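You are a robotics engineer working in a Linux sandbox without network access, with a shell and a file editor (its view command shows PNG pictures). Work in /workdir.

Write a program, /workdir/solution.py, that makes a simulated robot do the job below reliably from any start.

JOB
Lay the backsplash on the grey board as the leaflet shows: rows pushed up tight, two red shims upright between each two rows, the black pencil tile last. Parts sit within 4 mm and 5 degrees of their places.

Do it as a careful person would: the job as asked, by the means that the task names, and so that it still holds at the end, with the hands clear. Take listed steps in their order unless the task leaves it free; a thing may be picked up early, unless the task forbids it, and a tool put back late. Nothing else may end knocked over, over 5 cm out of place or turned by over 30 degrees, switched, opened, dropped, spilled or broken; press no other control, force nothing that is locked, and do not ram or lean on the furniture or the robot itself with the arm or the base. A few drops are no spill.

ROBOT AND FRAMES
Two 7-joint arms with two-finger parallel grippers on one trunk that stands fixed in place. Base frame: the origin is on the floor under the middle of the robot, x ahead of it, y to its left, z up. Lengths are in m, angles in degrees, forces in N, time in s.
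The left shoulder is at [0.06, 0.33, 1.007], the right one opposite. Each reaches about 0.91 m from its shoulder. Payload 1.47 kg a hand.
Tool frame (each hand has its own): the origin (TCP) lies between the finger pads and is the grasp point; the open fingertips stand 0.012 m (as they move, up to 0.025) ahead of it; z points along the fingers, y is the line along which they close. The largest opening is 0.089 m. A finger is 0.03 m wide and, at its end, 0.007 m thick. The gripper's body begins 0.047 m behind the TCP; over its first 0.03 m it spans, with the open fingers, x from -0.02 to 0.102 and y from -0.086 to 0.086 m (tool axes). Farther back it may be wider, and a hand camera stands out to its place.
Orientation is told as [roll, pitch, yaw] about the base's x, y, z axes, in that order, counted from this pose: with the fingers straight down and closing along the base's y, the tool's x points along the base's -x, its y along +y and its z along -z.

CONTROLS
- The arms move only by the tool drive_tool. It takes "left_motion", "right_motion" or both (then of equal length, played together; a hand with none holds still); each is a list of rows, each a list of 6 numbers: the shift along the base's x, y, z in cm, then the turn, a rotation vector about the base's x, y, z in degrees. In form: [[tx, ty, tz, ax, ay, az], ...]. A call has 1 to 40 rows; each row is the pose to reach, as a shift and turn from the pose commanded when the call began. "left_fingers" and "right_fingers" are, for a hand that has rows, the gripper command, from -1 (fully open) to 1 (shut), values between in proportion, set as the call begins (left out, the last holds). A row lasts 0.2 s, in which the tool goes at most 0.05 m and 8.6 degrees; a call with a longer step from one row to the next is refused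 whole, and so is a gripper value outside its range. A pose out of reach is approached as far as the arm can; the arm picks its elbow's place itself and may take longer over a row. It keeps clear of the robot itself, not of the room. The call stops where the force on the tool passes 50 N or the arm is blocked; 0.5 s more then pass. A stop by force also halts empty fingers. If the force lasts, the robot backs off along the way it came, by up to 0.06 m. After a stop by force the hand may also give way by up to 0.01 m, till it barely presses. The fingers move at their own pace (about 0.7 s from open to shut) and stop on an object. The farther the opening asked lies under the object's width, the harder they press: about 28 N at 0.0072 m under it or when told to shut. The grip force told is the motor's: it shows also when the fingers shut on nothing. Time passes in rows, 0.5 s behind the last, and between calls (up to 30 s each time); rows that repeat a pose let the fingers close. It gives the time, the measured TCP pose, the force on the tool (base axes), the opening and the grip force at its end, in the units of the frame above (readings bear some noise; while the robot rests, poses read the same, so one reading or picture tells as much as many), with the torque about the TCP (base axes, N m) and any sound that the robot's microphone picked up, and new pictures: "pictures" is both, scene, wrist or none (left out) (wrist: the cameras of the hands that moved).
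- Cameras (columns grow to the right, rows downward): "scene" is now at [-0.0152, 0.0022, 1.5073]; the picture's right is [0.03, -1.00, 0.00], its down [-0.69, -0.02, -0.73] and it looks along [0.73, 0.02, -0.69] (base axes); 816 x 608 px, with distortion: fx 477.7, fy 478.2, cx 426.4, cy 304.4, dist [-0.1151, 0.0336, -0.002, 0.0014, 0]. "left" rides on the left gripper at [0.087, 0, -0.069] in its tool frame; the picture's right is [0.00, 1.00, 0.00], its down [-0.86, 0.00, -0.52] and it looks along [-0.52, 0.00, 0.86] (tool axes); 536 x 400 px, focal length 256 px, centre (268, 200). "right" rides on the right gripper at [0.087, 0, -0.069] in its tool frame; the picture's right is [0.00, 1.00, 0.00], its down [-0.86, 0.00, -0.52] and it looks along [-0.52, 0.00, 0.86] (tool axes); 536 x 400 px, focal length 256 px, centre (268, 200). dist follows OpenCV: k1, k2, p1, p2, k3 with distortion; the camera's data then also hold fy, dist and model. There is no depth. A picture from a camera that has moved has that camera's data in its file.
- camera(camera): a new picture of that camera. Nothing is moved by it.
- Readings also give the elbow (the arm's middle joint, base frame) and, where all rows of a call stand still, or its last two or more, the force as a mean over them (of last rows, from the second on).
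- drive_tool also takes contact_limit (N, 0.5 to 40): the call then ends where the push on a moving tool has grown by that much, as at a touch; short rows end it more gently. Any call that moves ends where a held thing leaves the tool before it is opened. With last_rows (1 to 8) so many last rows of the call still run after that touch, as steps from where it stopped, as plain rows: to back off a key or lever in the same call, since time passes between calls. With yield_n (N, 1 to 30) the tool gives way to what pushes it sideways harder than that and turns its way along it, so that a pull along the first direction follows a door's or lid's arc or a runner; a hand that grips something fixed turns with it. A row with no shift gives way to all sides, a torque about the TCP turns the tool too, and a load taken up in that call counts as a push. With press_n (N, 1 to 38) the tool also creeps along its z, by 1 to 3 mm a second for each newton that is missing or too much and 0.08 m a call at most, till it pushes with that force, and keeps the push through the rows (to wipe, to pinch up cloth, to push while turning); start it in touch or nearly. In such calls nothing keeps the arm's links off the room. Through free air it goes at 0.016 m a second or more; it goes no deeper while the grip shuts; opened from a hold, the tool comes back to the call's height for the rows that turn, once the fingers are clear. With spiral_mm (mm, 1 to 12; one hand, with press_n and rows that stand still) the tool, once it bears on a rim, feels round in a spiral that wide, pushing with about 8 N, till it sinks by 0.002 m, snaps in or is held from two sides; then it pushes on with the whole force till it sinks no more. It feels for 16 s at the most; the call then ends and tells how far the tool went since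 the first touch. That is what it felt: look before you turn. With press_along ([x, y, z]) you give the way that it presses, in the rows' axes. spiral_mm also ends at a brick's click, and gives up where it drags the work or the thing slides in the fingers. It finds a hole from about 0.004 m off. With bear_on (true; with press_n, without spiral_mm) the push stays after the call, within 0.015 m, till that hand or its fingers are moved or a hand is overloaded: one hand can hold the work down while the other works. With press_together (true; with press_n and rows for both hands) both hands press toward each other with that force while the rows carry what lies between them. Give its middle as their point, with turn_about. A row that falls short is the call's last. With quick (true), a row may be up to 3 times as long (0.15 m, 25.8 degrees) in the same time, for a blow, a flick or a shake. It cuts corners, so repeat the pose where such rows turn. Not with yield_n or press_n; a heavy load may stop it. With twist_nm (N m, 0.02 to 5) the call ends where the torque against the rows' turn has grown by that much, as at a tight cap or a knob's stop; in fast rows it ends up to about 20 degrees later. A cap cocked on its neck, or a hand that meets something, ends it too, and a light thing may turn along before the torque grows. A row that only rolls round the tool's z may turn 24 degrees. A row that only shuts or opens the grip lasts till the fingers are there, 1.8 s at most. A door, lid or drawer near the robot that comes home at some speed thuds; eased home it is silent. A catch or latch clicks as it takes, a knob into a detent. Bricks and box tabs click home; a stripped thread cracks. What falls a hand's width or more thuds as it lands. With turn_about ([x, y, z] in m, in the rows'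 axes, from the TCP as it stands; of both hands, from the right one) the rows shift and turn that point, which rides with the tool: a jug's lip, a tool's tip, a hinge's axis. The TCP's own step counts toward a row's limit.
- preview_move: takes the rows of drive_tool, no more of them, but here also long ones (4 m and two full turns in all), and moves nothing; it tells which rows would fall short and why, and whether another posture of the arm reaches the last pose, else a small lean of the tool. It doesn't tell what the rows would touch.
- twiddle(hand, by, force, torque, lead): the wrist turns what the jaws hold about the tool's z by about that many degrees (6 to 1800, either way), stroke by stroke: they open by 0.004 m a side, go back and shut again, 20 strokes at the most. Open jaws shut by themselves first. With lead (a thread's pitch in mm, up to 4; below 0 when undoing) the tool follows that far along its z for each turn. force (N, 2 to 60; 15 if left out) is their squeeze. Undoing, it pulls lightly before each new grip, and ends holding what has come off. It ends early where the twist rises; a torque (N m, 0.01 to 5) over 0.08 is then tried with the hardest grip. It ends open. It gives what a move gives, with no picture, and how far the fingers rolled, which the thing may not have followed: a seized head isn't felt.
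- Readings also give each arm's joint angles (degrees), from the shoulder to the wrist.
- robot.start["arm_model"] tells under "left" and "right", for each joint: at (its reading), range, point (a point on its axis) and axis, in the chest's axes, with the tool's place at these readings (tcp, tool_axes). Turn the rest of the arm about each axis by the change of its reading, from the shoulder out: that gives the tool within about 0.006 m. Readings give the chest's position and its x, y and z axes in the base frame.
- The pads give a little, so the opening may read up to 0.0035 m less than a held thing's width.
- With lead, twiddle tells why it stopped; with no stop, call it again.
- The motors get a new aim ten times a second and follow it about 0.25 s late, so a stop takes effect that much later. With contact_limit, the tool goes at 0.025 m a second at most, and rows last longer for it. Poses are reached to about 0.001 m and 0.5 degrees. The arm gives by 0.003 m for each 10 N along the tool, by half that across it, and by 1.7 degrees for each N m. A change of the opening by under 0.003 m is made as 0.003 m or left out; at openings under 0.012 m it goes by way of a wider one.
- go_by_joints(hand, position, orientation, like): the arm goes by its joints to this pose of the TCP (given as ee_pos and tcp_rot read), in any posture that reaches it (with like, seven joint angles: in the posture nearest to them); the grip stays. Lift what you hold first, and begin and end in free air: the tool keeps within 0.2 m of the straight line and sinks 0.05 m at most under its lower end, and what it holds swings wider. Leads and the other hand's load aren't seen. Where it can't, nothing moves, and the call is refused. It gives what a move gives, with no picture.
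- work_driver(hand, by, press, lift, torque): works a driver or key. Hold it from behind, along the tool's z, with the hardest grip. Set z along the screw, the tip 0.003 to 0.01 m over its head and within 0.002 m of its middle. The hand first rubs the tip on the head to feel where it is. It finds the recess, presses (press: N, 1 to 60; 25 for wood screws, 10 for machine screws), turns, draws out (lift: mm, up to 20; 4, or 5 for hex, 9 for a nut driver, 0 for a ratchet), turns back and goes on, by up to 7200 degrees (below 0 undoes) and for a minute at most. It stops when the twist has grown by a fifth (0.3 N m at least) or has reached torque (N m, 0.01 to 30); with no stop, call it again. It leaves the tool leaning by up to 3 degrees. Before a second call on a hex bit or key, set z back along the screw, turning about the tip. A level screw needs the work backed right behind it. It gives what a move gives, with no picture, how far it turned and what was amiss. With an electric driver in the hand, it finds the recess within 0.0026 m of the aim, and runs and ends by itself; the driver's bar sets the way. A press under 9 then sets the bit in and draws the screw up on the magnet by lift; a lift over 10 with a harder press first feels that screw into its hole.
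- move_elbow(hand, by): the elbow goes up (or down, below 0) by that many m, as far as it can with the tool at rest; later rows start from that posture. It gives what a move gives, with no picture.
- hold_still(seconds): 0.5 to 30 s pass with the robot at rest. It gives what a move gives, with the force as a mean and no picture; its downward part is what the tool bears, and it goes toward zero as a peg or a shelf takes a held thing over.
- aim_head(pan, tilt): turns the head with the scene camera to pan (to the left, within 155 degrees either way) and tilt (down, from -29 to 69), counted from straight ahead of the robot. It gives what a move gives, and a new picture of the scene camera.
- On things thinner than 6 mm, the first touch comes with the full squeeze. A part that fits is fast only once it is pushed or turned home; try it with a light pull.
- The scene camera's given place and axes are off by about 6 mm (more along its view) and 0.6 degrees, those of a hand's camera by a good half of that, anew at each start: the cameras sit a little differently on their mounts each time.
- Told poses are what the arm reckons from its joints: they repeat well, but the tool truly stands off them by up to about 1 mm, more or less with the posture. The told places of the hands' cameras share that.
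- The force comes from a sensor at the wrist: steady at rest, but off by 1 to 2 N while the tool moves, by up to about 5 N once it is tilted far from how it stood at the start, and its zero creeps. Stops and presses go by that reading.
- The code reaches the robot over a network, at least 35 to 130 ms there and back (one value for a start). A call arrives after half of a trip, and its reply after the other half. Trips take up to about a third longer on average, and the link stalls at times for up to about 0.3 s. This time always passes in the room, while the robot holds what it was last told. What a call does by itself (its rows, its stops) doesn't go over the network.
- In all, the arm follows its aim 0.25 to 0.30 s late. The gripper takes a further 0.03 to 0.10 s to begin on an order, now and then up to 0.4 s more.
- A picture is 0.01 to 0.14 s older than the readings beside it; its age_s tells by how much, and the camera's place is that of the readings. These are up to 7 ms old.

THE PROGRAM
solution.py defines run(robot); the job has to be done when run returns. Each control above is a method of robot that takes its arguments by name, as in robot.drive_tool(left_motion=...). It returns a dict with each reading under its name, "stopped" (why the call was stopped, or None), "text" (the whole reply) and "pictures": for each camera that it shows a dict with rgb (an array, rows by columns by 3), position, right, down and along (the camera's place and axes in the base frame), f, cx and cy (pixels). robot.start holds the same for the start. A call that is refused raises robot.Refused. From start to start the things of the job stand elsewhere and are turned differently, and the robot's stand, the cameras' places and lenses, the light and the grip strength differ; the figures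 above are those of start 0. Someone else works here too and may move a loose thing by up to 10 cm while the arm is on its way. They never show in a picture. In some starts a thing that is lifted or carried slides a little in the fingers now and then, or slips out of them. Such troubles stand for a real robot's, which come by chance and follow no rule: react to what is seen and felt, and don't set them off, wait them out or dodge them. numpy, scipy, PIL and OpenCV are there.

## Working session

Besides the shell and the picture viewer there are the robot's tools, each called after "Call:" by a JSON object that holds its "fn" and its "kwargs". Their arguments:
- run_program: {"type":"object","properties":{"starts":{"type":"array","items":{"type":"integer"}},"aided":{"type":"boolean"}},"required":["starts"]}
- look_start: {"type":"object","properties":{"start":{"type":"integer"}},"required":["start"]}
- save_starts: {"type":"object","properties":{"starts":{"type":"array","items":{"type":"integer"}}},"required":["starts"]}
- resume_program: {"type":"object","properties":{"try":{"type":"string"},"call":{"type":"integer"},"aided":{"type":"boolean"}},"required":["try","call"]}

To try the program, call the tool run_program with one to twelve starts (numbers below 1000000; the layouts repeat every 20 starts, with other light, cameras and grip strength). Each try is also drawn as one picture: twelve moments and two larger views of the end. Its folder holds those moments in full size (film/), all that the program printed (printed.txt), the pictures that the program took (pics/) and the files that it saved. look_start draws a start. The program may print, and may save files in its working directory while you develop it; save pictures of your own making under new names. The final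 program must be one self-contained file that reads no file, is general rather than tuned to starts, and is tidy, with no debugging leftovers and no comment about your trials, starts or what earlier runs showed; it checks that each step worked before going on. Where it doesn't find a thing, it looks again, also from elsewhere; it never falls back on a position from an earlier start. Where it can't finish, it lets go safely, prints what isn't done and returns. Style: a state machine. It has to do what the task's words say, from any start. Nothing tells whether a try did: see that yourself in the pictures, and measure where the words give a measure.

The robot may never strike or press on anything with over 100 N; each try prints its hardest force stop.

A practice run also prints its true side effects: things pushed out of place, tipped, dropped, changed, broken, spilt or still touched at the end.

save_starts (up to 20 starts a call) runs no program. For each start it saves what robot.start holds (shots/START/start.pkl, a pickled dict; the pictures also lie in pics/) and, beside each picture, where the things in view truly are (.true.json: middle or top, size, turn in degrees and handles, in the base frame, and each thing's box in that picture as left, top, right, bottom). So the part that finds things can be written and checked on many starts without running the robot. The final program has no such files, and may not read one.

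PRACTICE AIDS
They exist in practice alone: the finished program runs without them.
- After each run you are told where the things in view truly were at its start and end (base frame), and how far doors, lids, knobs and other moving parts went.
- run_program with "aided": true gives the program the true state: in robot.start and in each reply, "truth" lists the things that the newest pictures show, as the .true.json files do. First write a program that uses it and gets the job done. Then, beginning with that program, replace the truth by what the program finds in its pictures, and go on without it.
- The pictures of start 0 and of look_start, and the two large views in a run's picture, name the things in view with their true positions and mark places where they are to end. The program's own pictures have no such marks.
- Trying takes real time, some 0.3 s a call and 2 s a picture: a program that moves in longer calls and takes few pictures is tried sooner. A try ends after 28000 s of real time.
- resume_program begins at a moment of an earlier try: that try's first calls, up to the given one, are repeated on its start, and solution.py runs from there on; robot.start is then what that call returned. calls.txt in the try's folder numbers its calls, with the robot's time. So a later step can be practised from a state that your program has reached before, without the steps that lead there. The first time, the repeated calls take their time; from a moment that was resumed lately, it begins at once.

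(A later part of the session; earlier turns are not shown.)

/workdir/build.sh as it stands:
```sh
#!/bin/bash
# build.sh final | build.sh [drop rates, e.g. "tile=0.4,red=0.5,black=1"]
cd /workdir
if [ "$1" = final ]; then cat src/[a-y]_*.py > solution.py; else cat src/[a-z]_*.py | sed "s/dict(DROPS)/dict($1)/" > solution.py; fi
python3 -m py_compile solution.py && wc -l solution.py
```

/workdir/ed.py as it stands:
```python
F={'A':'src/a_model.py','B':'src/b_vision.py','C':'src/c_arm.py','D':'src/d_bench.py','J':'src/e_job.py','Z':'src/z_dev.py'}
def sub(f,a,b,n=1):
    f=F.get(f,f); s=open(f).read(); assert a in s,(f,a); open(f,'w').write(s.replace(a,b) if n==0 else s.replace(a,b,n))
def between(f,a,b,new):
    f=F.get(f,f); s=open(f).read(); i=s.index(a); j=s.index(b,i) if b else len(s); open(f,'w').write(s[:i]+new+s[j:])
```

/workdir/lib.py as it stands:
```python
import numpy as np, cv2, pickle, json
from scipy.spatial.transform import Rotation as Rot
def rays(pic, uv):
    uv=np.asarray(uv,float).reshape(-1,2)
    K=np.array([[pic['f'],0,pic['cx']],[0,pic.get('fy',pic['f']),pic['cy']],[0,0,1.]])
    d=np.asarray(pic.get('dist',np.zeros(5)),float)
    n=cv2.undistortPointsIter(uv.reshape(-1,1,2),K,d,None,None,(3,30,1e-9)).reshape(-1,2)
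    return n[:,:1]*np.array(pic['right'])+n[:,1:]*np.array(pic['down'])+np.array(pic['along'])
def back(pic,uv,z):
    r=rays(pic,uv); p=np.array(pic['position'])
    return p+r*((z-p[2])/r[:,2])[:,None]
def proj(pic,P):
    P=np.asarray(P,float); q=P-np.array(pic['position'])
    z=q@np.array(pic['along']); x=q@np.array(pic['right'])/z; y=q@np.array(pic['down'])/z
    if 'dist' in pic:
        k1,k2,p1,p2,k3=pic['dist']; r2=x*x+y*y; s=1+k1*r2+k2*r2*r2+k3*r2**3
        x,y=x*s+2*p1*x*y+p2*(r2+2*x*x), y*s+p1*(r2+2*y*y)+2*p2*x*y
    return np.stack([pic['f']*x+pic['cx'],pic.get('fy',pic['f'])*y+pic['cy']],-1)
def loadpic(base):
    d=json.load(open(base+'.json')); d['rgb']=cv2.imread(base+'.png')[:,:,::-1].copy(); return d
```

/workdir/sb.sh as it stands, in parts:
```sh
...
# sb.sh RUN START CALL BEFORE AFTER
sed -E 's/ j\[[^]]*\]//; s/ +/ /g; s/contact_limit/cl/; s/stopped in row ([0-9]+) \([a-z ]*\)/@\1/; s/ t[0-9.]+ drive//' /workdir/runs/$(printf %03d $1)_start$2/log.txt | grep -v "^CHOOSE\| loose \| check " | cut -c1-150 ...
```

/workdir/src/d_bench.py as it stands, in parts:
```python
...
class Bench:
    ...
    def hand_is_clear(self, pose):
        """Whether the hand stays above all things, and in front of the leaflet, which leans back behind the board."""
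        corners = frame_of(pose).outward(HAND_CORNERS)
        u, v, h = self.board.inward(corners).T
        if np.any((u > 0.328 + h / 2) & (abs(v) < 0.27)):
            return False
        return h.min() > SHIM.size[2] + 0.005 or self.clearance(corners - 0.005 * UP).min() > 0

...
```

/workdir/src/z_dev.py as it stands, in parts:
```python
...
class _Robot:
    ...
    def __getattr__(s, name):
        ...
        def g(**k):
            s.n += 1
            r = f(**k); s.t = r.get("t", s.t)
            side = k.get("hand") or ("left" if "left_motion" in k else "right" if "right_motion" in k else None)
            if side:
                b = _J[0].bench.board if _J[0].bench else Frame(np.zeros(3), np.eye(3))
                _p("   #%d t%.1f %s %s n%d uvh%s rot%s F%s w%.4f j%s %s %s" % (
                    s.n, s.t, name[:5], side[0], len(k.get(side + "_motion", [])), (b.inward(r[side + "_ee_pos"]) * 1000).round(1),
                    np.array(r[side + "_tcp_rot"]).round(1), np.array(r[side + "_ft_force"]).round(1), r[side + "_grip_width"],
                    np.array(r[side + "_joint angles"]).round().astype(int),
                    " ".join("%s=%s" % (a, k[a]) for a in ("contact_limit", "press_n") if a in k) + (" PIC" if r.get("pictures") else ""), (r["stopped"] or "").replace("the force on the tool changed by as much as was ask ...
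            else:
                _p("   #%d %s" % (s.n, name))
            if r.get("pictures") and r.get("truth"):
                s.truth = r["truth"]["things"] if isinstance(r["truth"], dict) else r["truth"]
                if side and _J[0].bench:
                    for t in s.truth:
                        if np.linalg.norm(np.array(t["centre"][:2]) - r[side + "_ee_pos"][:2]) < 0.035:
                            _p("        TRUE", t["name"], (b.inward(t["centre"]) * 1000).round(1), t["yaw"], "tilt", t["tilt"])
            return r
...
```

```bash
cd /workdir && sed -E 's/ j\[[^]]*\]//; s/ +/ /g; s/contact_limit/cl/; s/stopped in row ([0-9]+) \([a-z ]*\)/@\1/; s/ t[0-9.]+ drive//' runs/014_start7/log.txt | cut -c1-160 > /tmp/l.txt; sed -n '18,53p' /tmp/l.txt
```

```text
 #16 r n31 uvh[ 69.7 -89.9 25. ] rot[ -0.2 0.2 -179.7] F[-0.2 -0.5 0.4] w0.0000 cl=3.5 @14: TOUCH
 board [0.4211 0.0093 0.7512] 0.07463738670465474 [array([ 2.2562, -2.701 , 4.0848, -1.9851, 1.2953, 4.344 ]), array([-0.2708, 3.0179, 1.8872, 5.0421, -6.3614, 
SURVEY [None]
 #17 r n20 uvh[-121.9 -428.7 268.4] rot[ -0.2 0.2 -179.7] F[-0.3 -0.2 0. ] w0.0000 
 #18 camera
 loose blue tile uvh [ 41.3 -377.1 -6. ] rpy [0. 0. 6.6] m1.00
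 loose blue half tile uvh [ 134.2 -264.8 -6. ] rpy [ 0. 0. 28.7] m1.00
 loose blue tile uvh [ 198.2 -411.7 -6. ] rpy [ 0. 0. 20.4] m1.00
 loose green half tile uvh [133.5 384.1 -6. ] rpy [ 0. 0. 15.1] m1.00
 loose green tile uvh [ 26.7 -272.5 -6. ] rpy [ 0. 0. 24.5] m1.00
 loose white tile uvh [ 21.2 384.2 -6. ] rpy [ 0. 0. -1.6] m1.00
 loose green half tile uvh [ 213.7 -273.5 -6. ] rpy [ 0. 0. -5.7] m1.00
 loose white tile uvh [ 45.5 312.5 -6. ] rpy [ 0. 0. -0.6] m1.00
 loose pencil tile uvh [ 186.4 -177.1 -3. ] rpy [ 0. 0. -3.5] m0.97
 loose white tile uvh [ 14.9 213.2 -6. ] rpy [ 0. 0. -3.9] m1.00
 loose white tile uvh [174.6 208.9 -6. ] rpy [ 0. 0. -25.1] m1.00
 loose white tile uvh [172.7 304. -6. ] rpy [0. 0. 0.2] m1.00
 loose white half tile uvh [234.6 375.2 -6. ] rpy [ 0. 0. -14.6] m1.00
 loose shim uvh [ 294.8 -290.2 13. ] rpy [ 0. 0. 90.] m1.00
 loose shim uvh [ 293.6 -352. 13. ] rpy [ 0. 0. 90.] m1.00
 loose shim uvh [ 293.8 -228. 13. ] rpy [ 0. 0. 90.] m1.00
 loose shim uvh [293.4 227.8 13. ] rpy [ 0. 0. 90.] m1.00
 loose shim uvh [291.8 350.2 13. ] rpy [ 0. 0. 90.] m1.00
 loose shim uvh [292.6 288.8 13. ] rpy [ 0. 0. 90.] m1.00
 cpu 1.8
CHOOSE [None]
APPROACH [blue half tile of row 1 at -110 mm]
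 #19 r n14 uvh[ 134.5 -264.9 77.4] rot[ -0.3 0.2 -151.2] F[-0.1 -0.5 -0.3] w0.0796 PIC 
 TRUE blue half tile [ 132.6 -264.5 -6.2] 29.0 tilt 0
 seen blue half tile uvh [ 132.9 -265.3 -6. ] rpy [ 0. 0. 28.7] m1.00 ('right', array([28.8, 0. , 0. ]), 0.018)
GRIP [blue half tile of row 1 at -110 mm]
 #20 r n5 uvh[ 133. -265.1 26.3] rot[ -0.3 0.2 -151.2] F[-0.2 -0.7 -0.1] w0.0605 
 #21 r n6 uvh[ 133. -265.7 20.4] rot[ -0.2 0.2 -151.2] F[-0.1 -0.4 0.1] w0.0609 cl=4.0 @5: TOUCH
 SETBACK the fingers met something beside the blue half tile
RECOVER [blue half tile of row 1 at -110 mm]
 #22 r n4 uvh[ 132.3 -264.9 99.1] rot[ -0.2 0.3 -151.2] F[-0.2 -0.4 -0.2] w0.0609 
```

```bash
cd /workdir && sed -n '642,745p' /tmp/l.txt | grep -v "^CHOOSE\| check "
```

```text
 examined [240. 259. 0.] -> ('shim uvh [246.6 262.7 -8.8] rpy [ 0. 0. -179.7] m0.93', (0.04, 0.026, 0.0044)) | TRUE tile shim [244.3 262.4 -9.2] y-90 t90
APPROACH [None]
 #340 l n7 uvh[246.8 262.3 77.7] rot[ 0. 0.5 -179.6] F[ 0.6 -0.3 0.7] w0.0558 PIC 
 TRUE tile shim [244.3 262.4 -9.2] -90.0 tilt 90
 seen shim uvh [245.8 262.8 -8.8] rpy [ 0. 0. -179.9] m0.92 ('left', array([0.2, 0. , 0. ]), 0.018)
GRIP [None]
 #341 l n5 uvh[246.1 263.6 22.9] rot[ 0. 0.5 -179.6] F[ 0.9 -0.6 0.5] w0.0367 
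 #342 l n14 uvh[245.8 262.6 13.4] rot[ 0. 0.5 -179.6] F[ 0.5 -0.6 0.9] w0.0367 cl=4.0 @13: TOUCH
 #343 l n4 uvh[245.9 262.7 14.4] rot[ 0. 0.5 -179.6] F[ 0.6 -0.3 2.4] w0.0258 
PARK [None]
 #344 l n22 uvh[159.5 279.5 77.4] rot[-0.1 1. 90.1] F[ 0.5 -0.5 0.4] w0.0258 
 #345 l n3 uvh[159.7 279.4 39. ] rot[-0.1 1. 90.1] F[ 0.7 -0.5 0.1] w0.0258 
 #346 l n27 uvh[160.3 279.8 14.2] rot[-0.1 1. 90.2] F[ 0.4 -0.5 1.1] w0.0258 cl=3.0 @20: TOUCH
 #347 l n4 uvh[160.3 279.8 14.2] rot[-0.1 1. 90.2] F[ 0.7 -0.3 0.2] w0.0303 
 #348 l n3 uvh[159.7 279.7 54.5] rot[-0.1 1. 90.1] F[ 0.8 -0.5 0.3] w0.0303 
STAND_UP [None]
 #349 l n3 uvh[159.8 280.6 77.6] rot[-0.1 1. 90.2] F[ 0.5 -0.3 0.3] w0.0303 
 #350 l n6 uvh[160.7 267. 81.9] rot[ -0.1 -24.7 90.2] F[ 0. -1.3 1.1] w0.0384 
 #351 l n3 uvh[160.1 266.8 26.8] rot[ -0.1 -24.6 90.3] F[ 0.1 -1.2 1. ] w0.0384 
 #352 l n14 uvh[160.3 267. 17.2] rot[ -0.1 -24.6 90.2] F[-0.3 -1.3 1.4] w0.0384 cl=4.0 @12: TOUCH
 #353 l n4 uvh[160.1 266.5 18.2] rot[ 0. -24.6 90.2] F[ 0. -2. 3.3] w0.0258 
 #354 l n21 uvh[160. 308.4 57.4] rot[ 0.3 65.7 90.5] F[0.6 0.6 1.1] w0.0258 
 #355 l n3 uvh[160. 308. 34.2] rot[ 0.3 65.6 90.4] F[0.8 0.7 1.2] w0.0258 
 #356 l n35 uvh[159.8 307.9 22.8] rot[ 0.4 65.7 90.5] F[1. 0.6 1.9] w0.0258 cl=2.5 @20: TOUCH
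 #357 l n4 uvh[159.8 307.9 22.8] rot[ 0.3 65.7 90.5] F[0.6 0.5 1.6] w0.0449 
 #358 l n17 uvh[160.2 307.8 102.1] rot[-0.1 0.2 90.1] F[ 0.3 -0.1 0.6] w0.0449 
CHECK [None]
 #359 l n19 uvh[140. 0.3 130.4] rot[ 0. 20.4 -179.6] F[ 1.1 -1.2 0.6] w0.0000 PIC 
 TRUE white tile [139.9 -26.5 4.8] -90.0 tilt 0
 #360 l n6 uvh[ 9.7 0.6 130. ] rot[ 0.2 15.4 -179.7] F[ 0.8 -0.5 0.4] w0.0000 PIC 
 TRUE green tile [ 25.9 -27.3 4.8] 90.0 tilt 0
SHIFT [green tile of row 1 at -28 mm]
 #361 l n18 uvh[-120.4 410.6 268.7] rot[ 0. 0.4 -180. ] F[ 0.5 -0.3 0.3] w0.0000 
 #362 r n18 uvh[ 28. -27.5 85.2] rot[ -0.1 0.5 -179.8] F[ 0.1 -0.1 -0.3] w0.0119 
 #363 r n3 uvh[ 27.7 -27.7 50.5] rot[ -0.1 0.5 -179.8] F[ 0.3 -0.2 -0.2] w0.0119 
 #364 r n16 uvh[ 28. -27.2 35.7] rot[ -0.1 0.5 -179.8] F[ 0.4 -0.2 -0.2] w0.0119 cl=3.0 @13: TOUCH
 #365 r n5 uvh[ 26.4 -27.1 35.7] rot[ -0.2 0.7 -179.9] F[ 2.5 -0.6 3.9] w0.0119 press_n=5 
 #366 r n3 uvh[ 23.8 -27.3 47. ] rot[ -0.1 0.5 -179.8] F[ 0.1 0. -0.1] w0.0119 
INSPECT [green tile of row 1 at -28 mm]
 #367 r n5 uvh[ 23.9 -27.7 111.3] rot[ -0.1 0.5 -179.8] F[ 0.4 -0.1 -0.5] w0.0119 PIC 
 TRUE green tile [ 24.9 -27.3 4.8] 90.0 tilt 0
 laid green tile uvh [ 25.7 -27. 5. ] rpy [ 0. 0. 89.9] m0.91 err [ 0.7 0.5 -0.1]
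CHECK [green tile of row 1 at -28 mm]
 #368 r n6 uvh[139.8 -0.2 130.4] rot[ 0.1 20.5 -179.7] F[ 0.5 -0.1 -0.4] w0.0000 PIC 
 TRUE white tile [139.9 -26.5 4.8] -90.0 tilt 0
 #369 r n6 uvh[ 9.6 -0.2 130.1] rot[ -0.3 15.4 -179.9] F[ 0.7 -0.2 0. ] w0.0000 PIC 
 TRUE green tile [ 24.9 -27.3 4.8] 90.0 tilt 0
APPROACH [shim of row 3 at +110 mm]
 #370 r n18 uvh[-121.9 -428.8 268.6] rot[ -0.2 0.6 -179.8] F[ 0.5 -0.1 -0.5] w0.0000 
 #371 l n19 uvh[159.8 279.8 84.7] rot[-0.2 0.3 90.1] F[ 0.4 -0.5 0.3] w0.0561 PIC 
 TRUE tile shim [160.3 298.5 -9.2] -180.0 tilt 90
 seen shim uvh [161.5 287.8 9. ] rpy [ 0. 0. -180.] m0.68 ('left', array([0.1, 0. , 0. ]), 0.018)
GRIP [shim of row 3 at +110 mm]
 #372 l n21 uvh[161. 287.9 58.2] rot[ 0. 0.5 -179.8] F[ 0.3 -0.3 0.4] w0.0156 
 #373 l n10 uvh[161.3 288. 35.8] rot[ 0. 0.4 -179.8] F[ 0.6 -0.3 0.5] w0.0156 cl=4.0 
 #374 l n4 uvh[161.3 288. 35.8] rot[ 0. 0.5 -179.8] F[ 0.6 -0.4 0.5] w0.0000 
 SETBACK the fingers missed the shim
RECOVER [shim of row 3 at +110 mm]
 #375 l n4 uvh[161.4 287.9 36.6] rot[ 0. 0.5 -179.8] F[ 0.7 -0.5 0.5] w0.0041 
 #376 l n4 uvh[161.2 287.6 98.6] rot[ 0. 0.5 -179.8] F[ 0.5 -0.4 0.6] w0.0041 
SEEK [shim of row 3 at +110 mm]
 #377 l n14 uvh[-120.3 410.7 268.8] rot[ 0. 0.5 -179.8] F[ 0.5 -0.4 0.1] w0.0041 
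 #378 t993.0 go_by l n0 uvh[-120.6 410.7 268.4] rot[ 0.2 0. 179.9] F[ 0.6 -0.3 0.2] w0.0041 
 #379 camera
 #380 l n13 uvh[137.9 296. 99.9] rot[ 0. 27.8 179.9] F[ 1. -1.2 0.7] w0.0887 PIC 
 TRUE tile shim [160.3 298.5 -9.2] -180.0 tilt 90
 #381 l n6 uvh[ 57.9 381.2 100.3] rot[ 0. 27.9 179.9] F[ 0.9 -1.3 1. ] w0.0887 PIC 
 #382 l n8 uvh[ 58. 211.5 99.8] rot[ 0. 27.8 179.9] F[ 1.1 -1.1 0.8] w0.0887 PIC 
 examined [153. 296. 0.] -> ('shim uvh [161.5 299.6 -8.8] rpy [ 0. 0. -89.8] m0.92', (0.04, 0.026, 0.0044)) | TRUE tile shim [160.3 298.5 -9.2] y-180 t90
APPROACH [None]
 #383 l n20 uvh[161.4 299.6 77.7] rot[ 0. -0.1 90.5] F[ 0.5 -0.4 0.3] w0.0561 PIC 
 TRUE tile shim [160.3 298.5 -9.2] -180.0 tilt 90
 seen shim uvh [160.1 298.9 -8.8] rpy [ 0. 0. -89.6] m0.89 ('left', array([-89.5, 0. , 0. ]), 0.018)
GRIP [None]
 #384 l n5 uvh[160.2 298.7 22.5] rot[ 0. -0.1 90.5] F[ 0.6 -0.5 0.6] w0.0367 
```

```bash
cd /workdir && sed -n '936,$p' /tmp/l.txt | grep -v "^CHOOSE\| check "
```

```text
 SETBACK TEST drop of blue tile
RECOVER [blue tile of row 4 at +28 mm]
 #480 r n3 uvh[194.8 27.5 98.7] rot[ -0.1 1. -89.9] F[ 0.1 -0.4 -0.6] w0.0704 
SEEK [blue tile of row 4 at +28 mm]
 #481 r n22 uvh[-121.7 -429.5 269.1] rot[ -0.4 0.6 -179.8] F[-0.1 -0.2 -0.3] w0.0704 
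 #482 camera
 #483 l n20 uvh[186.8 18.4 100.1] rot[ -0.1 28.1 -179.7] F[ 0.8 -1.1 1.4] w0.0887 PIC 
 TRUE blue tile [191.9 16.4 9.8] 98.0 tilt 6
 #484 l n6 uvh[106.7 103.4 100.1] rot[ 0.1 28.3 -179.7] F[ 1. -0.9 1.3] w0.0887 PIC 
 TRUE green half tile [ 78.1 110.6 4.8] -90.0 tilt 0
 TRUE tile shim [105.1 110.6 19.8] -90.0 tilt 0
 TRUE blue tile [133. 83.5 4.8] 90.0 tilt 0
 #485 l n8 uvh[106.4 -67.6 100.4] rot[ 0. 28.3 -179.8] F[ 0.7 -0.9 0.9] w0.0887 PIC 
 TRUE white tile [ 77.8 -82.4 4.8] -90.0 tilt 0
 examined [202. 18. 2.] -> ('blue tile uvh [193.5 17. 11.3] rpy [ -1. -6.1 -82. ] m1.00', (0.105, 0.05, 0.01)) | TRUE blue tile [191.9 16.4 9.8] y98 t6
APPROACH [None]
 #486 l n21 uvh[-120.2 410.8 269.1] rot[ 0.2 0.5 -179.8] F[0.6 0. 0.6] w0.0887 
 #487 r n22 uvh[194.8 9.3 82.9] rot[ -1.3 -5.8 -81.9] F[-0.2 -0.3 0.2] w0.0802 PIC 
 TRUE blue tile [191.9 16.4 9.8] 98.0 tilt 6
 seen blue tile uvh [193. 15.2 11.5] rpy [ -1.1 -6.1 -82. ] m1.00 ('right', array([98.1, -6.1, -1.1]), 0.018)
GRIP [None]
 #488 r n5 uvh[193.5 18.3 43.5] rot[ -1.3 -5.8 -81.9] F[-0.1 -0.3 -0.2] w0.0612 
 #489 r n6 uvh[193. 17.5 31.8] rot[ -1.4 -5.8 -81.9] F[-0.1 0. 0.4] w0.0612 cl=4.0 
 #490 r n4 uvh[193.4 17.6 34.1] rot[ -1.4 -5.6 -81.5] F[-0.1 1.1 2.5] w0.0500 
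PARK [None]
 #491 r n22 uvh[ 117.2 -250.3 77.2] rot[ 0.1 0.8 -179.7] F[ 0. -0.2 -1.1] w0.0500 
 #492 r n3 uvh[ 117.1 -249.8 41.6] rot[ 0. 0.8 -179.7] F[-0.1 0.1 -0.8] w0.0500 
 #493 r n27 uvh[ 117.4 -250.2 18.1] rot[ 0. 0.7 -179.7] F[-0.5 -0.4 0.1] w0.0500 cl=3.0 @19: TOUCH
 #494 r n4 uvh[ 117.4 -250.2 18.1] rot[ 0. 0.7 -179.7] F[-0.3 -0.3 -0.2] w0.0544 
 #495 r n3 uvh[ 117.4 -249.6 58.2] rot[ -0.1 0.9 -179.7] F[-0.1 -0.3 0. ] w0.0544 
CHECK [None]
 #496 r n11 uvh[139.6 0.5 130.1] rot[ 0.1 20.4 -179.6] F[ 0. -0.3 -0.3] w0.0000 PIC 
 TRUE white tile [138.9 -25.5 4.8] -90.0 tilt 0
 #497 r n6 uvh[ 10.3 -0.2 129.5] rot[ -0.1 15.5 -179.5] F[-0.1 -0.2 -0.3] w0.0000 PIC 
 TRUE green tile [ 24.9 -27.3 4.8] 90.0 tilt 0
SHIFT [white tile of row 3 at -28 mm]
 #498 r n6 uvh[140.1 -25.3 84.9] rot[ -0.3 0.5 -179.6] F[ 0. -0.3 -0.2] w0.0129 
 #499 r n3 uvh[140.3 -25. 50.8] rot[ -0.3 0.5 -179.6] F[-0.1 -0.4 -0.1] w0.0129 
 #500 r n16 uvh[140.5 -24.9 35.9] rot[ -0.3 0.5 -179.6] F[-0.1 -0.3 0.3] w0.0129 cl=3.0 @13: TOUCH
 #501 r n8 uvh[136. -27.1 35.8] rot[ -0.4 0.9 -179.6] F[2.6 0.9 4.9] w0.0129 press_n=5 
 #502 r n3 uvh[133. -28. 47.1] rot[ -0.3 0.6 -179.6] F[ 0. 0.1 -0.6] w0.0129 
INSPECT [white tile of row 3 at -28 mm]
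 #503 r n5 uvh[133.2 -27.9 110.7] rot[ -0.3 0.6 -179.6] F[ 0. -0.4 -0.3] w0.0129 PIC 
 TRUE white tile [131.9 -29.5 4.8] -90.0 tilt 0
 laid white tile uvh [132.2 -28.8 5. ] rpy [ 0. 0. 90.1] m1.00 err [-1.6 -1.3 0.1]
CHECK [white tile of row 3 at -28 mm]
 #504 r n5 uvh[139.6 0.3 130.2] rot[ 0.2 20.5 -179.4] F[-0.2 -0.3 -0.1] w0.0000 PIC 
 TRUE white tile [131.9 -29.5 4.8] -90.0 tilt 0
 #505 r n6 uvh[ 9.7 0.6 129.3] rot[ -0.1 15.7 -179.6] F[ 0.1 -0.3 -0.2] w0.0000 PIC 
 TRUE green tile [ 24.9 -27.3 4.8] 90.0 tilt 0
APPROACH [blue tile of row 4 at +28 mm]
 #506 r n11 uvh[ 117.7 -250.6 77.7] rot[ -0.2 0.4 -179.7] F[ 0.1 -0.5 -0.3] w0.0796 PIC 
 TRUE blue tile [ 117.6 -250.5 -6.2] 0.0 tilt 0
 seen blue tile uvh [ 118.5 -249.9 -6. ] rpy [0. 0. 0.2] m1.00 ('right', array([0.3, 0. , 0. ]), 0.018)
GRIP [blue tile of row 4 at +28 mm]
 #507 r n5 uvh[ 118.3 -249.4 25.9] rot[ -0.2 0.4 -179.7] F[ 0.1 -0.3 -0.1] w0.0605 
 #508 r n6 uvh[ 118.9 -250.4 14.9] rot[ -0.2 0.4 -179.7] F[-0.1 -0.1 0. ] w0.0605 cl=4.0 
 #509 r n4 uvh[ 118.8 -250.3 15. ] rot[ -0.2 0.4 -179.7] F[-0.8 -0.1 0.6] w0.0500 
CARRY [blue tile of row 4 at +28 mm]
 #510 r n32 uvh[194.9 28.3 77.6] rot[ -0.4 0.8 -89.8] F[ 0. 0. -1.4] w0.0500 
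SET_DOWN [blue tile of row 4 at +28 mm]
 #511 r n1 uvh[194.9 28. 77.5] rot[ -0.3 0.8 -89.9] F[ 0. -0.1 -1.5] w0.0500 
 #512 r n3 uvh[195.2 27.5 45.1] rot[ -0.3 0.8 -89.9] F[ 0.3 -0.3 -1. ] w0.0500 
 #513 r n11 uvh[194.4 27.5 29.3] rot[ -0.4 0.8 -89.9] F[-0.1 -0.1 -1.1] w0.0500 cl=3.0 
 #514 r n12 uvh[194.8 27.3 26.7] rot[ -0.3 0.7 -89.9] F[-0.2 0. 0.3] w0.0500 cl=3.0 @6: TOUCH
 #515 r n4 uvh[194.8 27.3 26.8] rot[ -0.3 0.7 -89.9] F[-0.2 -0.1 -0.3] w0.0544 
INSPECT [blue tile of row 4 at +28 mm]
 #516 r n5 uvh[194.6 27.2 86.4] rot[ -0.3 0.7 -89.9] F[ 0.1 0.1 -0.2] w0.0544 PIC 
 TRUE blue tile [194. 26.4 4.8] 90.0 tilt 0
 laid blue tile uvh [195.2 25.5 5. ] rpy [ 0. 0. 90.] m1.00 err [ 7. -2. -0.]
PUSH [white tile of row 4 at -82 mm]
 #517 r n19 uvh[240.2 -82.4 77.4] rot[ -0.3 0.5 -179.8] F[-0.2 0.2 -0.2] w0.0704 
 #518 r n3 uvh[240.1 -82.8 39.2] rot[ -0.3 0.5 -179.8] F[ 0. 0.1 -0.3] w0.0704 
 #519 r n7 uvh[239.9 -82.1 21.9] rot[ -0.3 0.5 -179.8] F[ 0.1 0. -0.2] w0.0704 cl=4.0 
 #520 r n17 uvh[230.3 -82.4 22. ] rot[ -0.3 0.5 -179.8] F[-0.2 -0.1 -0.2] w0.0704 cl=4.0 
 #521 r n5 uvh[234.2 -82.7 73.6] rot[ -0.3 0.5 -179.8] F[-0.1 -0.2 -0.2] w0.0704 
 laid white tile uvh [190.8 -82.5 5. ] rpy [ 0. 0. 90.] m0.90 err [2.6 0. 0. ]
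PUSH [white half tile of row 4 at +110 mm]
 #522 r n22 uvh[-121.5 -429.4 268.7] rot[ -0.1 0.4 -179.7] F[-0.2 0. -0.2] w0.0704 
 #523 t1368.2 go_by r n0 uvh[-121.8 -428.9 268.8] rot[ -0.1 -0.1 -180. ] F[ 0.1 0.1 -0.3] w0.0704 
 #524 l n20 uvh[240.7 109.6 78.4] rot[ 0.2 0. -179.8] F[ 0.1 -0.1 0.3] w0.0258 
 #525 l n3 uvh[240.4 110.3 46.5] rot[ 0.2 0. -179.8] F[ 0.6 -0.3 0.5] w0.0258 
 #526 l n7 uvh[240.8 110.1 28.2] rot[ 0.2 0. -179.8] F[ 0.3 -0.1 0.8] w0.0258 cl=4.0 
 #527 l n17 uvh[230.5 109.8 28.7] rot[ 0.2 0. -179.8] F[ 0.4 -0.2 0.7] w0.0258 cl=4.0 
 #528 l n5 uvh[234.4 109.6 80.9] rot[ 0.2 0.1 -179.8] F[ 0.3 -0.3 0.4] w0.0258 
 laid white half tile uvh [191. 110.7 5. ] rpy [ 0. 0. 90.] m0.90 err [2.8 0.7 0. ]
FINISH [white half tile of row 4 at +110 mm]
 #529 l n21 uvh[-120.6 410.5 268.9] rot[ 0.2 0. -179.8] F[0.5 0.1 0.2] w0.0258 
EVENTS 21:grip:the fingers met something beside the blue half tile | 33:carry:TEST drop of blue half tile | 128:carry:TEST drop of white tile | 165:carry:TEST d
```

```bash
cd /workdir && grep -n "seen shim\|laid shim\|APPROACH \[shim" /tmp/l.txt | cut -c1-170; grep -n "check shim" /tmp/l.txt | tail -4; grep -n "white tile \[13" /tmp/l.txt | cut -c1-100 | awk '{$1="";print}' | uniq -c
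```

```text
311:APPROACH [shim of row 2 at -110 mm]
314: seen shim uvh [ 294.7 -289.8 13. ] rpy [ 0. 0. 90.] m0.94 ('right', array([90.1, 10. , 0. ]), 0.018)
338: seen shim uvh [ 213.4 -219.4 -8.8] rpy [ 0. 0. -73.3] m0.92 ('right', array([106.8, 0. , 0. ]), np.float64(0.0035))
373:APPROACH [shim of row 2 at +110 mm]
376: seen shim uvh [ 130.6 -281. 9. ] rpy [ 0. 0. -0.] m1.00 ('right', array([0.1, 0. , 0. ]), 0.018)
400: seen shim uvh [ 66.7 -47.8 12.2] rpy [ 0. 0. -63.6] m0.89 ('right', array([-63.6, 0. , 0. ]), 0.018)
435:APPROACH [shim of row 2 at +110 mm]
438: seen shim uvh [ 130. -281.3 9. ] rpy [ 0. 0. -0.] m1.00 ('right', array([0.1, 0. , 0. ]), 0.018)
458: laid shim uvh [ 56.4 111. 19.8] rpy [26.4 -0.3 90.8] m0.96 err [4.2 1. 0.8]
469:APPROACH [shim of row 2 at -110 mm]
472: seen shim uvh [ 294.9 -352.1 13. ] rpy [ 0. 0. 90.] m1.00 ('right', array([90.1, 0. , 0. ]), 0.018)
490: laid shim uvh [ 49.6 -109.6 19.5] rpy [-18.9 -0.1 89.6] m1.00 err [-2.6 0.4 -0.4]
619:APPROACH [shim of row 3 at +110 mm]
623: seen shim uvh [295.8 353. 13. ] rpy [ 0. 0. 90.] m1.00 ('left', array([-89.9, 0. , 0. ]), 0.018)
647: seen shim uvh [245.8 262.8 -8.8] rpy [ 0. 0. -179.9] m0.92 ('left', array([0.2, 0. , 0. ]), 0.018)
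716:APPROACH [shim of row 3 at +110 mm]
720: seen shim uvh [161.5 287.8 9. ] rpy [ 0. 0. -180.] m0.68 ('left', array([0.1, 0. , 0. ]), 0.018)
743: seen shim uvh [160.1 298.9 -8.8] rpy [ 0. 0. -89.6] m0.89 ('left', array([-89.5, 0. , 0. ]), 0.018)
785:APPROACH [shim of row 3 at +110 mm]
788: seen shim uvh [159.9 280.3 9. ] rpy [ 0. 0. -180.] m1.00 ('left', array([0.1, 0. , 0. ]), 0.018)
808: laid shim uvh [100.9 111.3 20. ] rpy [ -1.7 0.5 120.8] m0.81 err [-5.7 1.3 30.8]
818:APPROACH [shim of row 3 at -110 mm]
821: seen shim uvh [296.3 290.9 13. ] rpy [ 0. 0. 90.] m1.00 ('left', array([-89.9, 0. , 0. ]), 0.018)
841: laid shim uvh [ 100.7 -110.4 18.4] rpy [-18.4 0.6 91.8] m0.82 err [-5.9 -0.4 1.8]
1012: check shim uvh [ 51.6 110.3 20. ] rpy [ 2.2 -0. 92.6] m1.00 err [-0.6 0.3 2.6]
1013: check shim uvh [ 51.3 -110.5 21.1] rpy [ 3.5 0.5 87.3] m0.99 err [-0.9 -0.5 -2.7]
1017: check shim uvh [105.8 111.2 20. ] rpy [ 1.6 -0. 91.3] m0.98 err [-0.8 1.2 1.3]
1018: check shim uvh [ 106.3 -111.4 20. ] rpy [ 0.9 0. 89.3] m0.94 err [-0.3 -1.4 -0.7]
      4  TRUE white tile [139.9 -26.5 4.8] -90.0 tilt 0
      1  TRUE white tile [132.9 -26.5 4.8] -90.0 tilt 0
      1  TRUE white tile [138.9 -25.5 4.8] -90.0 tilt 0
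      2  TRUE white tile [131.9 -29.5 4.8] -90.0 tilt 0
```

```bash
cd /workdir && grep -n -A12 "def hand_is_clear" old/src_run12/*.py; grep -n -B1 -A3 "HAND_CORNERS =" old/src_run12/*.py; cat t_leaf.py | head -30
```

```text
from rp import *
from lib import loadpic
R=Run('9')
a,b=np.meshgrid(np.arange(-85,-200,-0.12)*1e-3,np.arange(130,-10,-0.12)*1e-3)
P=R.board.outward(np.stack([0.35+b*0.5,a,-0.011+b*0.866],-1))
best=[]
for f in glob.glob('runs/00[3-9]*/pics/*.json'):
    if 'true' in f: continue
    j=json.load(open(f)); 
    j['rgb']=np.zeros((8,8,3),np.uint8)
    v=View(j); uv=v.project(P[::40,::40]); w,h=(816,608) if 'scene' in f else (536,400)
    ok=(uv[...,0]>0)&(uv[...,0]<w)&(uv[...,1]>0)&(uv[...,1]<h)&(v.camera.inward(P[::40,::40])[...,2]>0.03)
    area=cv2.contourArea(np.array([uv[0,0],uv[0,-1],uv[-1,-1],uv[-1,0]],np.float32))
    if ok.mean()>0.9: best.append((area,f))
best.sort(reverse=True); print(best[:6])
ims=[]
for _,f in best[:2]:
    v=View(loadpic(f[:-5])); uv=v.project(P).astype(np.float32)
    ims.append(cv2.remap(v.picture['rgb'],uv[...,0],uv[...,1],cv2.INTER_CUBIC)[:,:,::-1])
cv2.imwrite('v/a.png',cv2.resize(np.hstack(ims),None,fx=0.7,fy=0.7))
```

View /workdir/start0/pics/000_scene.png

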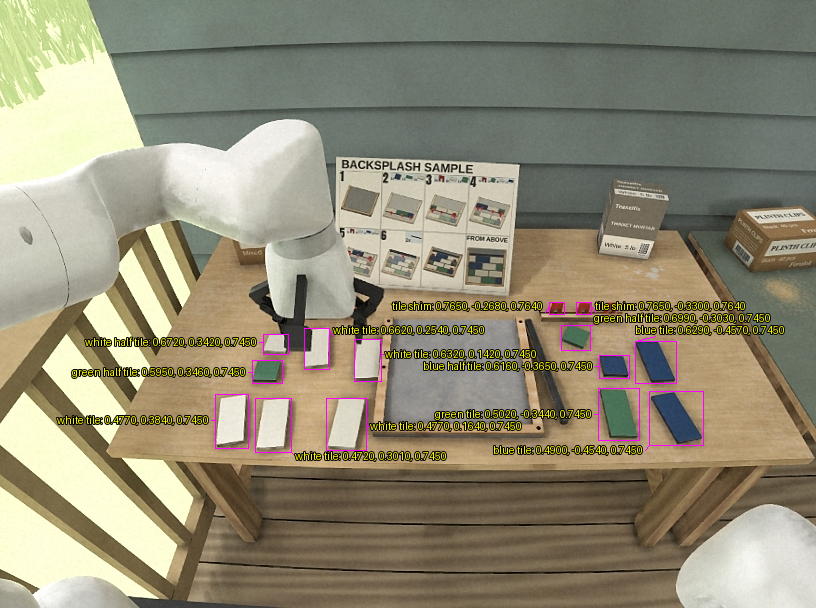

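```bash
cd /workdir && grep -A9 "^STAND_UP" /tmp/l.txt | awk '/STAND_UP/{k=0} {k++} k==5||k==6||k==9||k==10||k==1' ; sed -n '334,356p' /tmp/l.txt
```

```text
STAND_UP [None]
 #184 r n14 uvh[ 129.9 -266.9 17.7] rot[ 0.1 -24.8 -89.8] F[-0.2 -0.1 0.3] w0.0384 cl=4.0 @11: TOUCH
 #185 r n4 uvh[ 129.9 -266.8 18.6] rot[ 0.1 -24.8 -89.8] F[-0.4 -0.3 2.3] w0.0258 
 #188 r n35 uvh[ 130. -308.1 20.7] rot[ -0.6 64.9 -90.3] F[ 0.1 -0.2 0.3] w0.0258 cl=2.5 @23: TOUCH
 #189 r n4 uvh[ 130. -308.1 20.7] rot[ -0.5 64.9 -90.3] F[ 0. -0.2 -0.2] w0.0449 
STAND_UP [None]
 #217 r n3 uvh[ 129.8 -266.7 26.7] rot[ -0.2 -25. -90. ] F[-0.1 -0.4 -0.3] w0.0384 
 #218 r n14 uvh[ 130.1 -266.5 17.9] rot[ -0.2 -24.9 -90. ] F[-0.3 -0.3 0.4] w0.0384 cl=4.0 @11: TOUCH
 #221 r n3 uvh[ 129.9 -307.9 33.5] rot[ -0.1 65.1 -89.8] F[ 0.2 -0.3 -0.1] w0.0258 
 #222 r n35 uvh[ 129.5 -308.1 21.8] rot[ -0.1 65.1 -89.8] F[ 0.2 -0.2 0.5] w0.0258 cl=2.5 @21: TOUCH
STAND_UP [None]
 #352 l n14 uvh[160.3 267. 17.2] rot[ -0.1 -24.6 90.2] F[-0.3 -1.3 1.4] w0.0384 cl=4.0 @12: TOUCH
 #353 l n4 uvh[160.1 266.5 18.2] rot[ 0. -24.6 90.2] F[ 0. -2. 3.3] w0.0258 
 #356 l n35 uvh[159.8 307.9 22.8] rot[ 0.4 65.7 90.5] F[1. 0.6 1.9] w0.0258 cl=2.5 @20: TOUCH
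 #357 l n4 uvh[159.8 307.9 22.8] rot[ 0.3 65.7 90.5] F[0.6 0.5 1.6] w0.0449 
STAND_UP [None]
 #396 l n3 uvh[159.9 266.5 27.2] rot[ 0.1 -24.8 90.2] F[ 0. -1.4 1. ] w0.0384 
 #397 l n14 uvh[160.4 266.8 17.3] rot[ 0. -24.8 90.2] F[-0.4 -1.3 1.6] w0.0384 cl=4.0 @14: TOUCH
 #400 l n3 uvh[160.1 308.3 33.5] rot[ 0.2 65.1 90.2] F[0.8 0.7 1. ] w0.0258 
 #401 l n35 uvh[160.3 307.8 22.4] rot[ 0.2 65.1 90.2] F[0.7 0.5 1.8] w0.0258 cl=2.5 @20: TOUCH
CHOOSE [shim of row 2 at -110 mm]
APPROACH [None]
 #172 r n23 uvh[ 214.8 -218.2 77.8] rot[ -0.1 0.1 -73.4] F[-0.2 -0.1 -0.3] w0.0558 PIC 
 TRUE tile shim [ 212.6 -217.6 -9.2] -163.0 tilt 90
 seen shim uvh [ 213.4 -219.4 -8.8] rpy [ 0. 0. -73.3] m0.92 ('right', array([106.8, 0. , 0. ]), np.float64(0.0035))
FREE [None]
GRIP [None]
 #173 r n5 uvh[ 213.3 -219.3 22.2] rot[ -0.1 0.1 -73.4] F[-0.3 -0.2 -0.3] w0.0296 
 #174 r n14 uvh[ 213.4 -219.8 14.5] rot[ -0.1 0.1 -73.4] F[-0.6 -0.3 0.7] w0.0296 cl=4.0 @12: TOUCH
 #175 r n4 uvh[ 213.4 -219.8 14.7] rot[ -0.1 0.1 -73.4] F[ 0. -0.1 0.1] w0.0258 
PARK [None]
 #176 r n8 uvh[ 129.5 -280.8 77.6] rot[ 0. 0.2 -90. ] F[ 0. 0. -0.6] w0.0258 
 #177 r n3 uvh[ 130.4 -280.5 39.7] rot[ 0. 0.2 -90. ] F[-0.1 -0.2 -0.1] w0.0258 
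 #178 r n27 uvh[ 130.3 -280. 14.5] rot[ 0. 0.2 -90. ] F[-0.3 -0.3 -0.1] w0.0258 cl=3.0 @20: TOUCH
 #179 r n4 uvh[ 130.3 -279.9 14.6] rot[ 0. 0.2 -90. ] F[-0.3 -0.4 -0.1] w0.0303 
 #180 r n3 uvh[ 129.8 -280.7 55.1] rot[ 0.1 0.2 -90. ] F[-0.2 -0.1 -0.1] w0.0303 
STAND_UP [None]
 #181 r n3 uvh[ 129.8 -280.5 77.9] rot[ 0. 0.2 -90. ] F[-0.1 -0.2 -0.4] w0.0303 
 #182 r n6 uvh[ 130.4 -266.5 81.9] rot[ 0.1 -24.8 -89.8] F[-0.5 -0.1 -0.1] w0.0384 
 #183 r n3 uvh[ 129.9 -266.9 26.5] rot[ 0. -24.8 -89.8] F[-0.1 -0.2 -0.2] w0.0384 
 #184 r n14 uvh[ 129.9 -266.9 17.7] rot[ 0.1 -24.8 -89.8] F[-0.2 -0.1 0.3] w0.0384 cl=4.0 @11: TOUCH
 #185 r n4 uvh[ 129.9 -266.8 18.6] rot[ 0.1 -24.8 -89.8] F[-0.4 -0.3 2.3] w0.0258 
 #186 r n21 uvh[ 129.9 -307.6 57.6] rot[ -0.6 64.9 -90.4] F[-0.1 -0.4 -0.4] w0.0258 
```

```bash
cd /workdir && python3 - <<'E'
from ed import *
sub('D','(u > 0.328 + h / 2)','(u > 0.335 + 0.6 * h)')
E
cat > lv.sh <<'E'
#!/bin/bash
# lv.sh RUN START : condensed log into /tmp/l.txt
sed -E 's/ j\[[^]]*\]//; s/ +/ /g; s/contact_limit/cl/; s/stopped in row ([0-9]+) \([a-z ]*\)/@\1/; s/ t[0-9.]+ drive//' /workdir/runs/$(printf %03d $1)_start$2/log.txt | cut -c1-230 > /tmp/l.txt
E
cat > ev.sh <<'E'
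#!/bin/bash
for d in /workdir/runs/$(printf %03d $1)_*; do echo "== ${d##*start}: $(tail -1 $d/log.txt | sed 's/EVENTS//; s/carry:TEST drop of/drop/g; s/the //g; s/ tile//g')"; done
E
chmod +x lv.sh ev.sh; ./build.sh "tile=0.4,red=0.4,black=1"
```

```text
1673 solution.py
```

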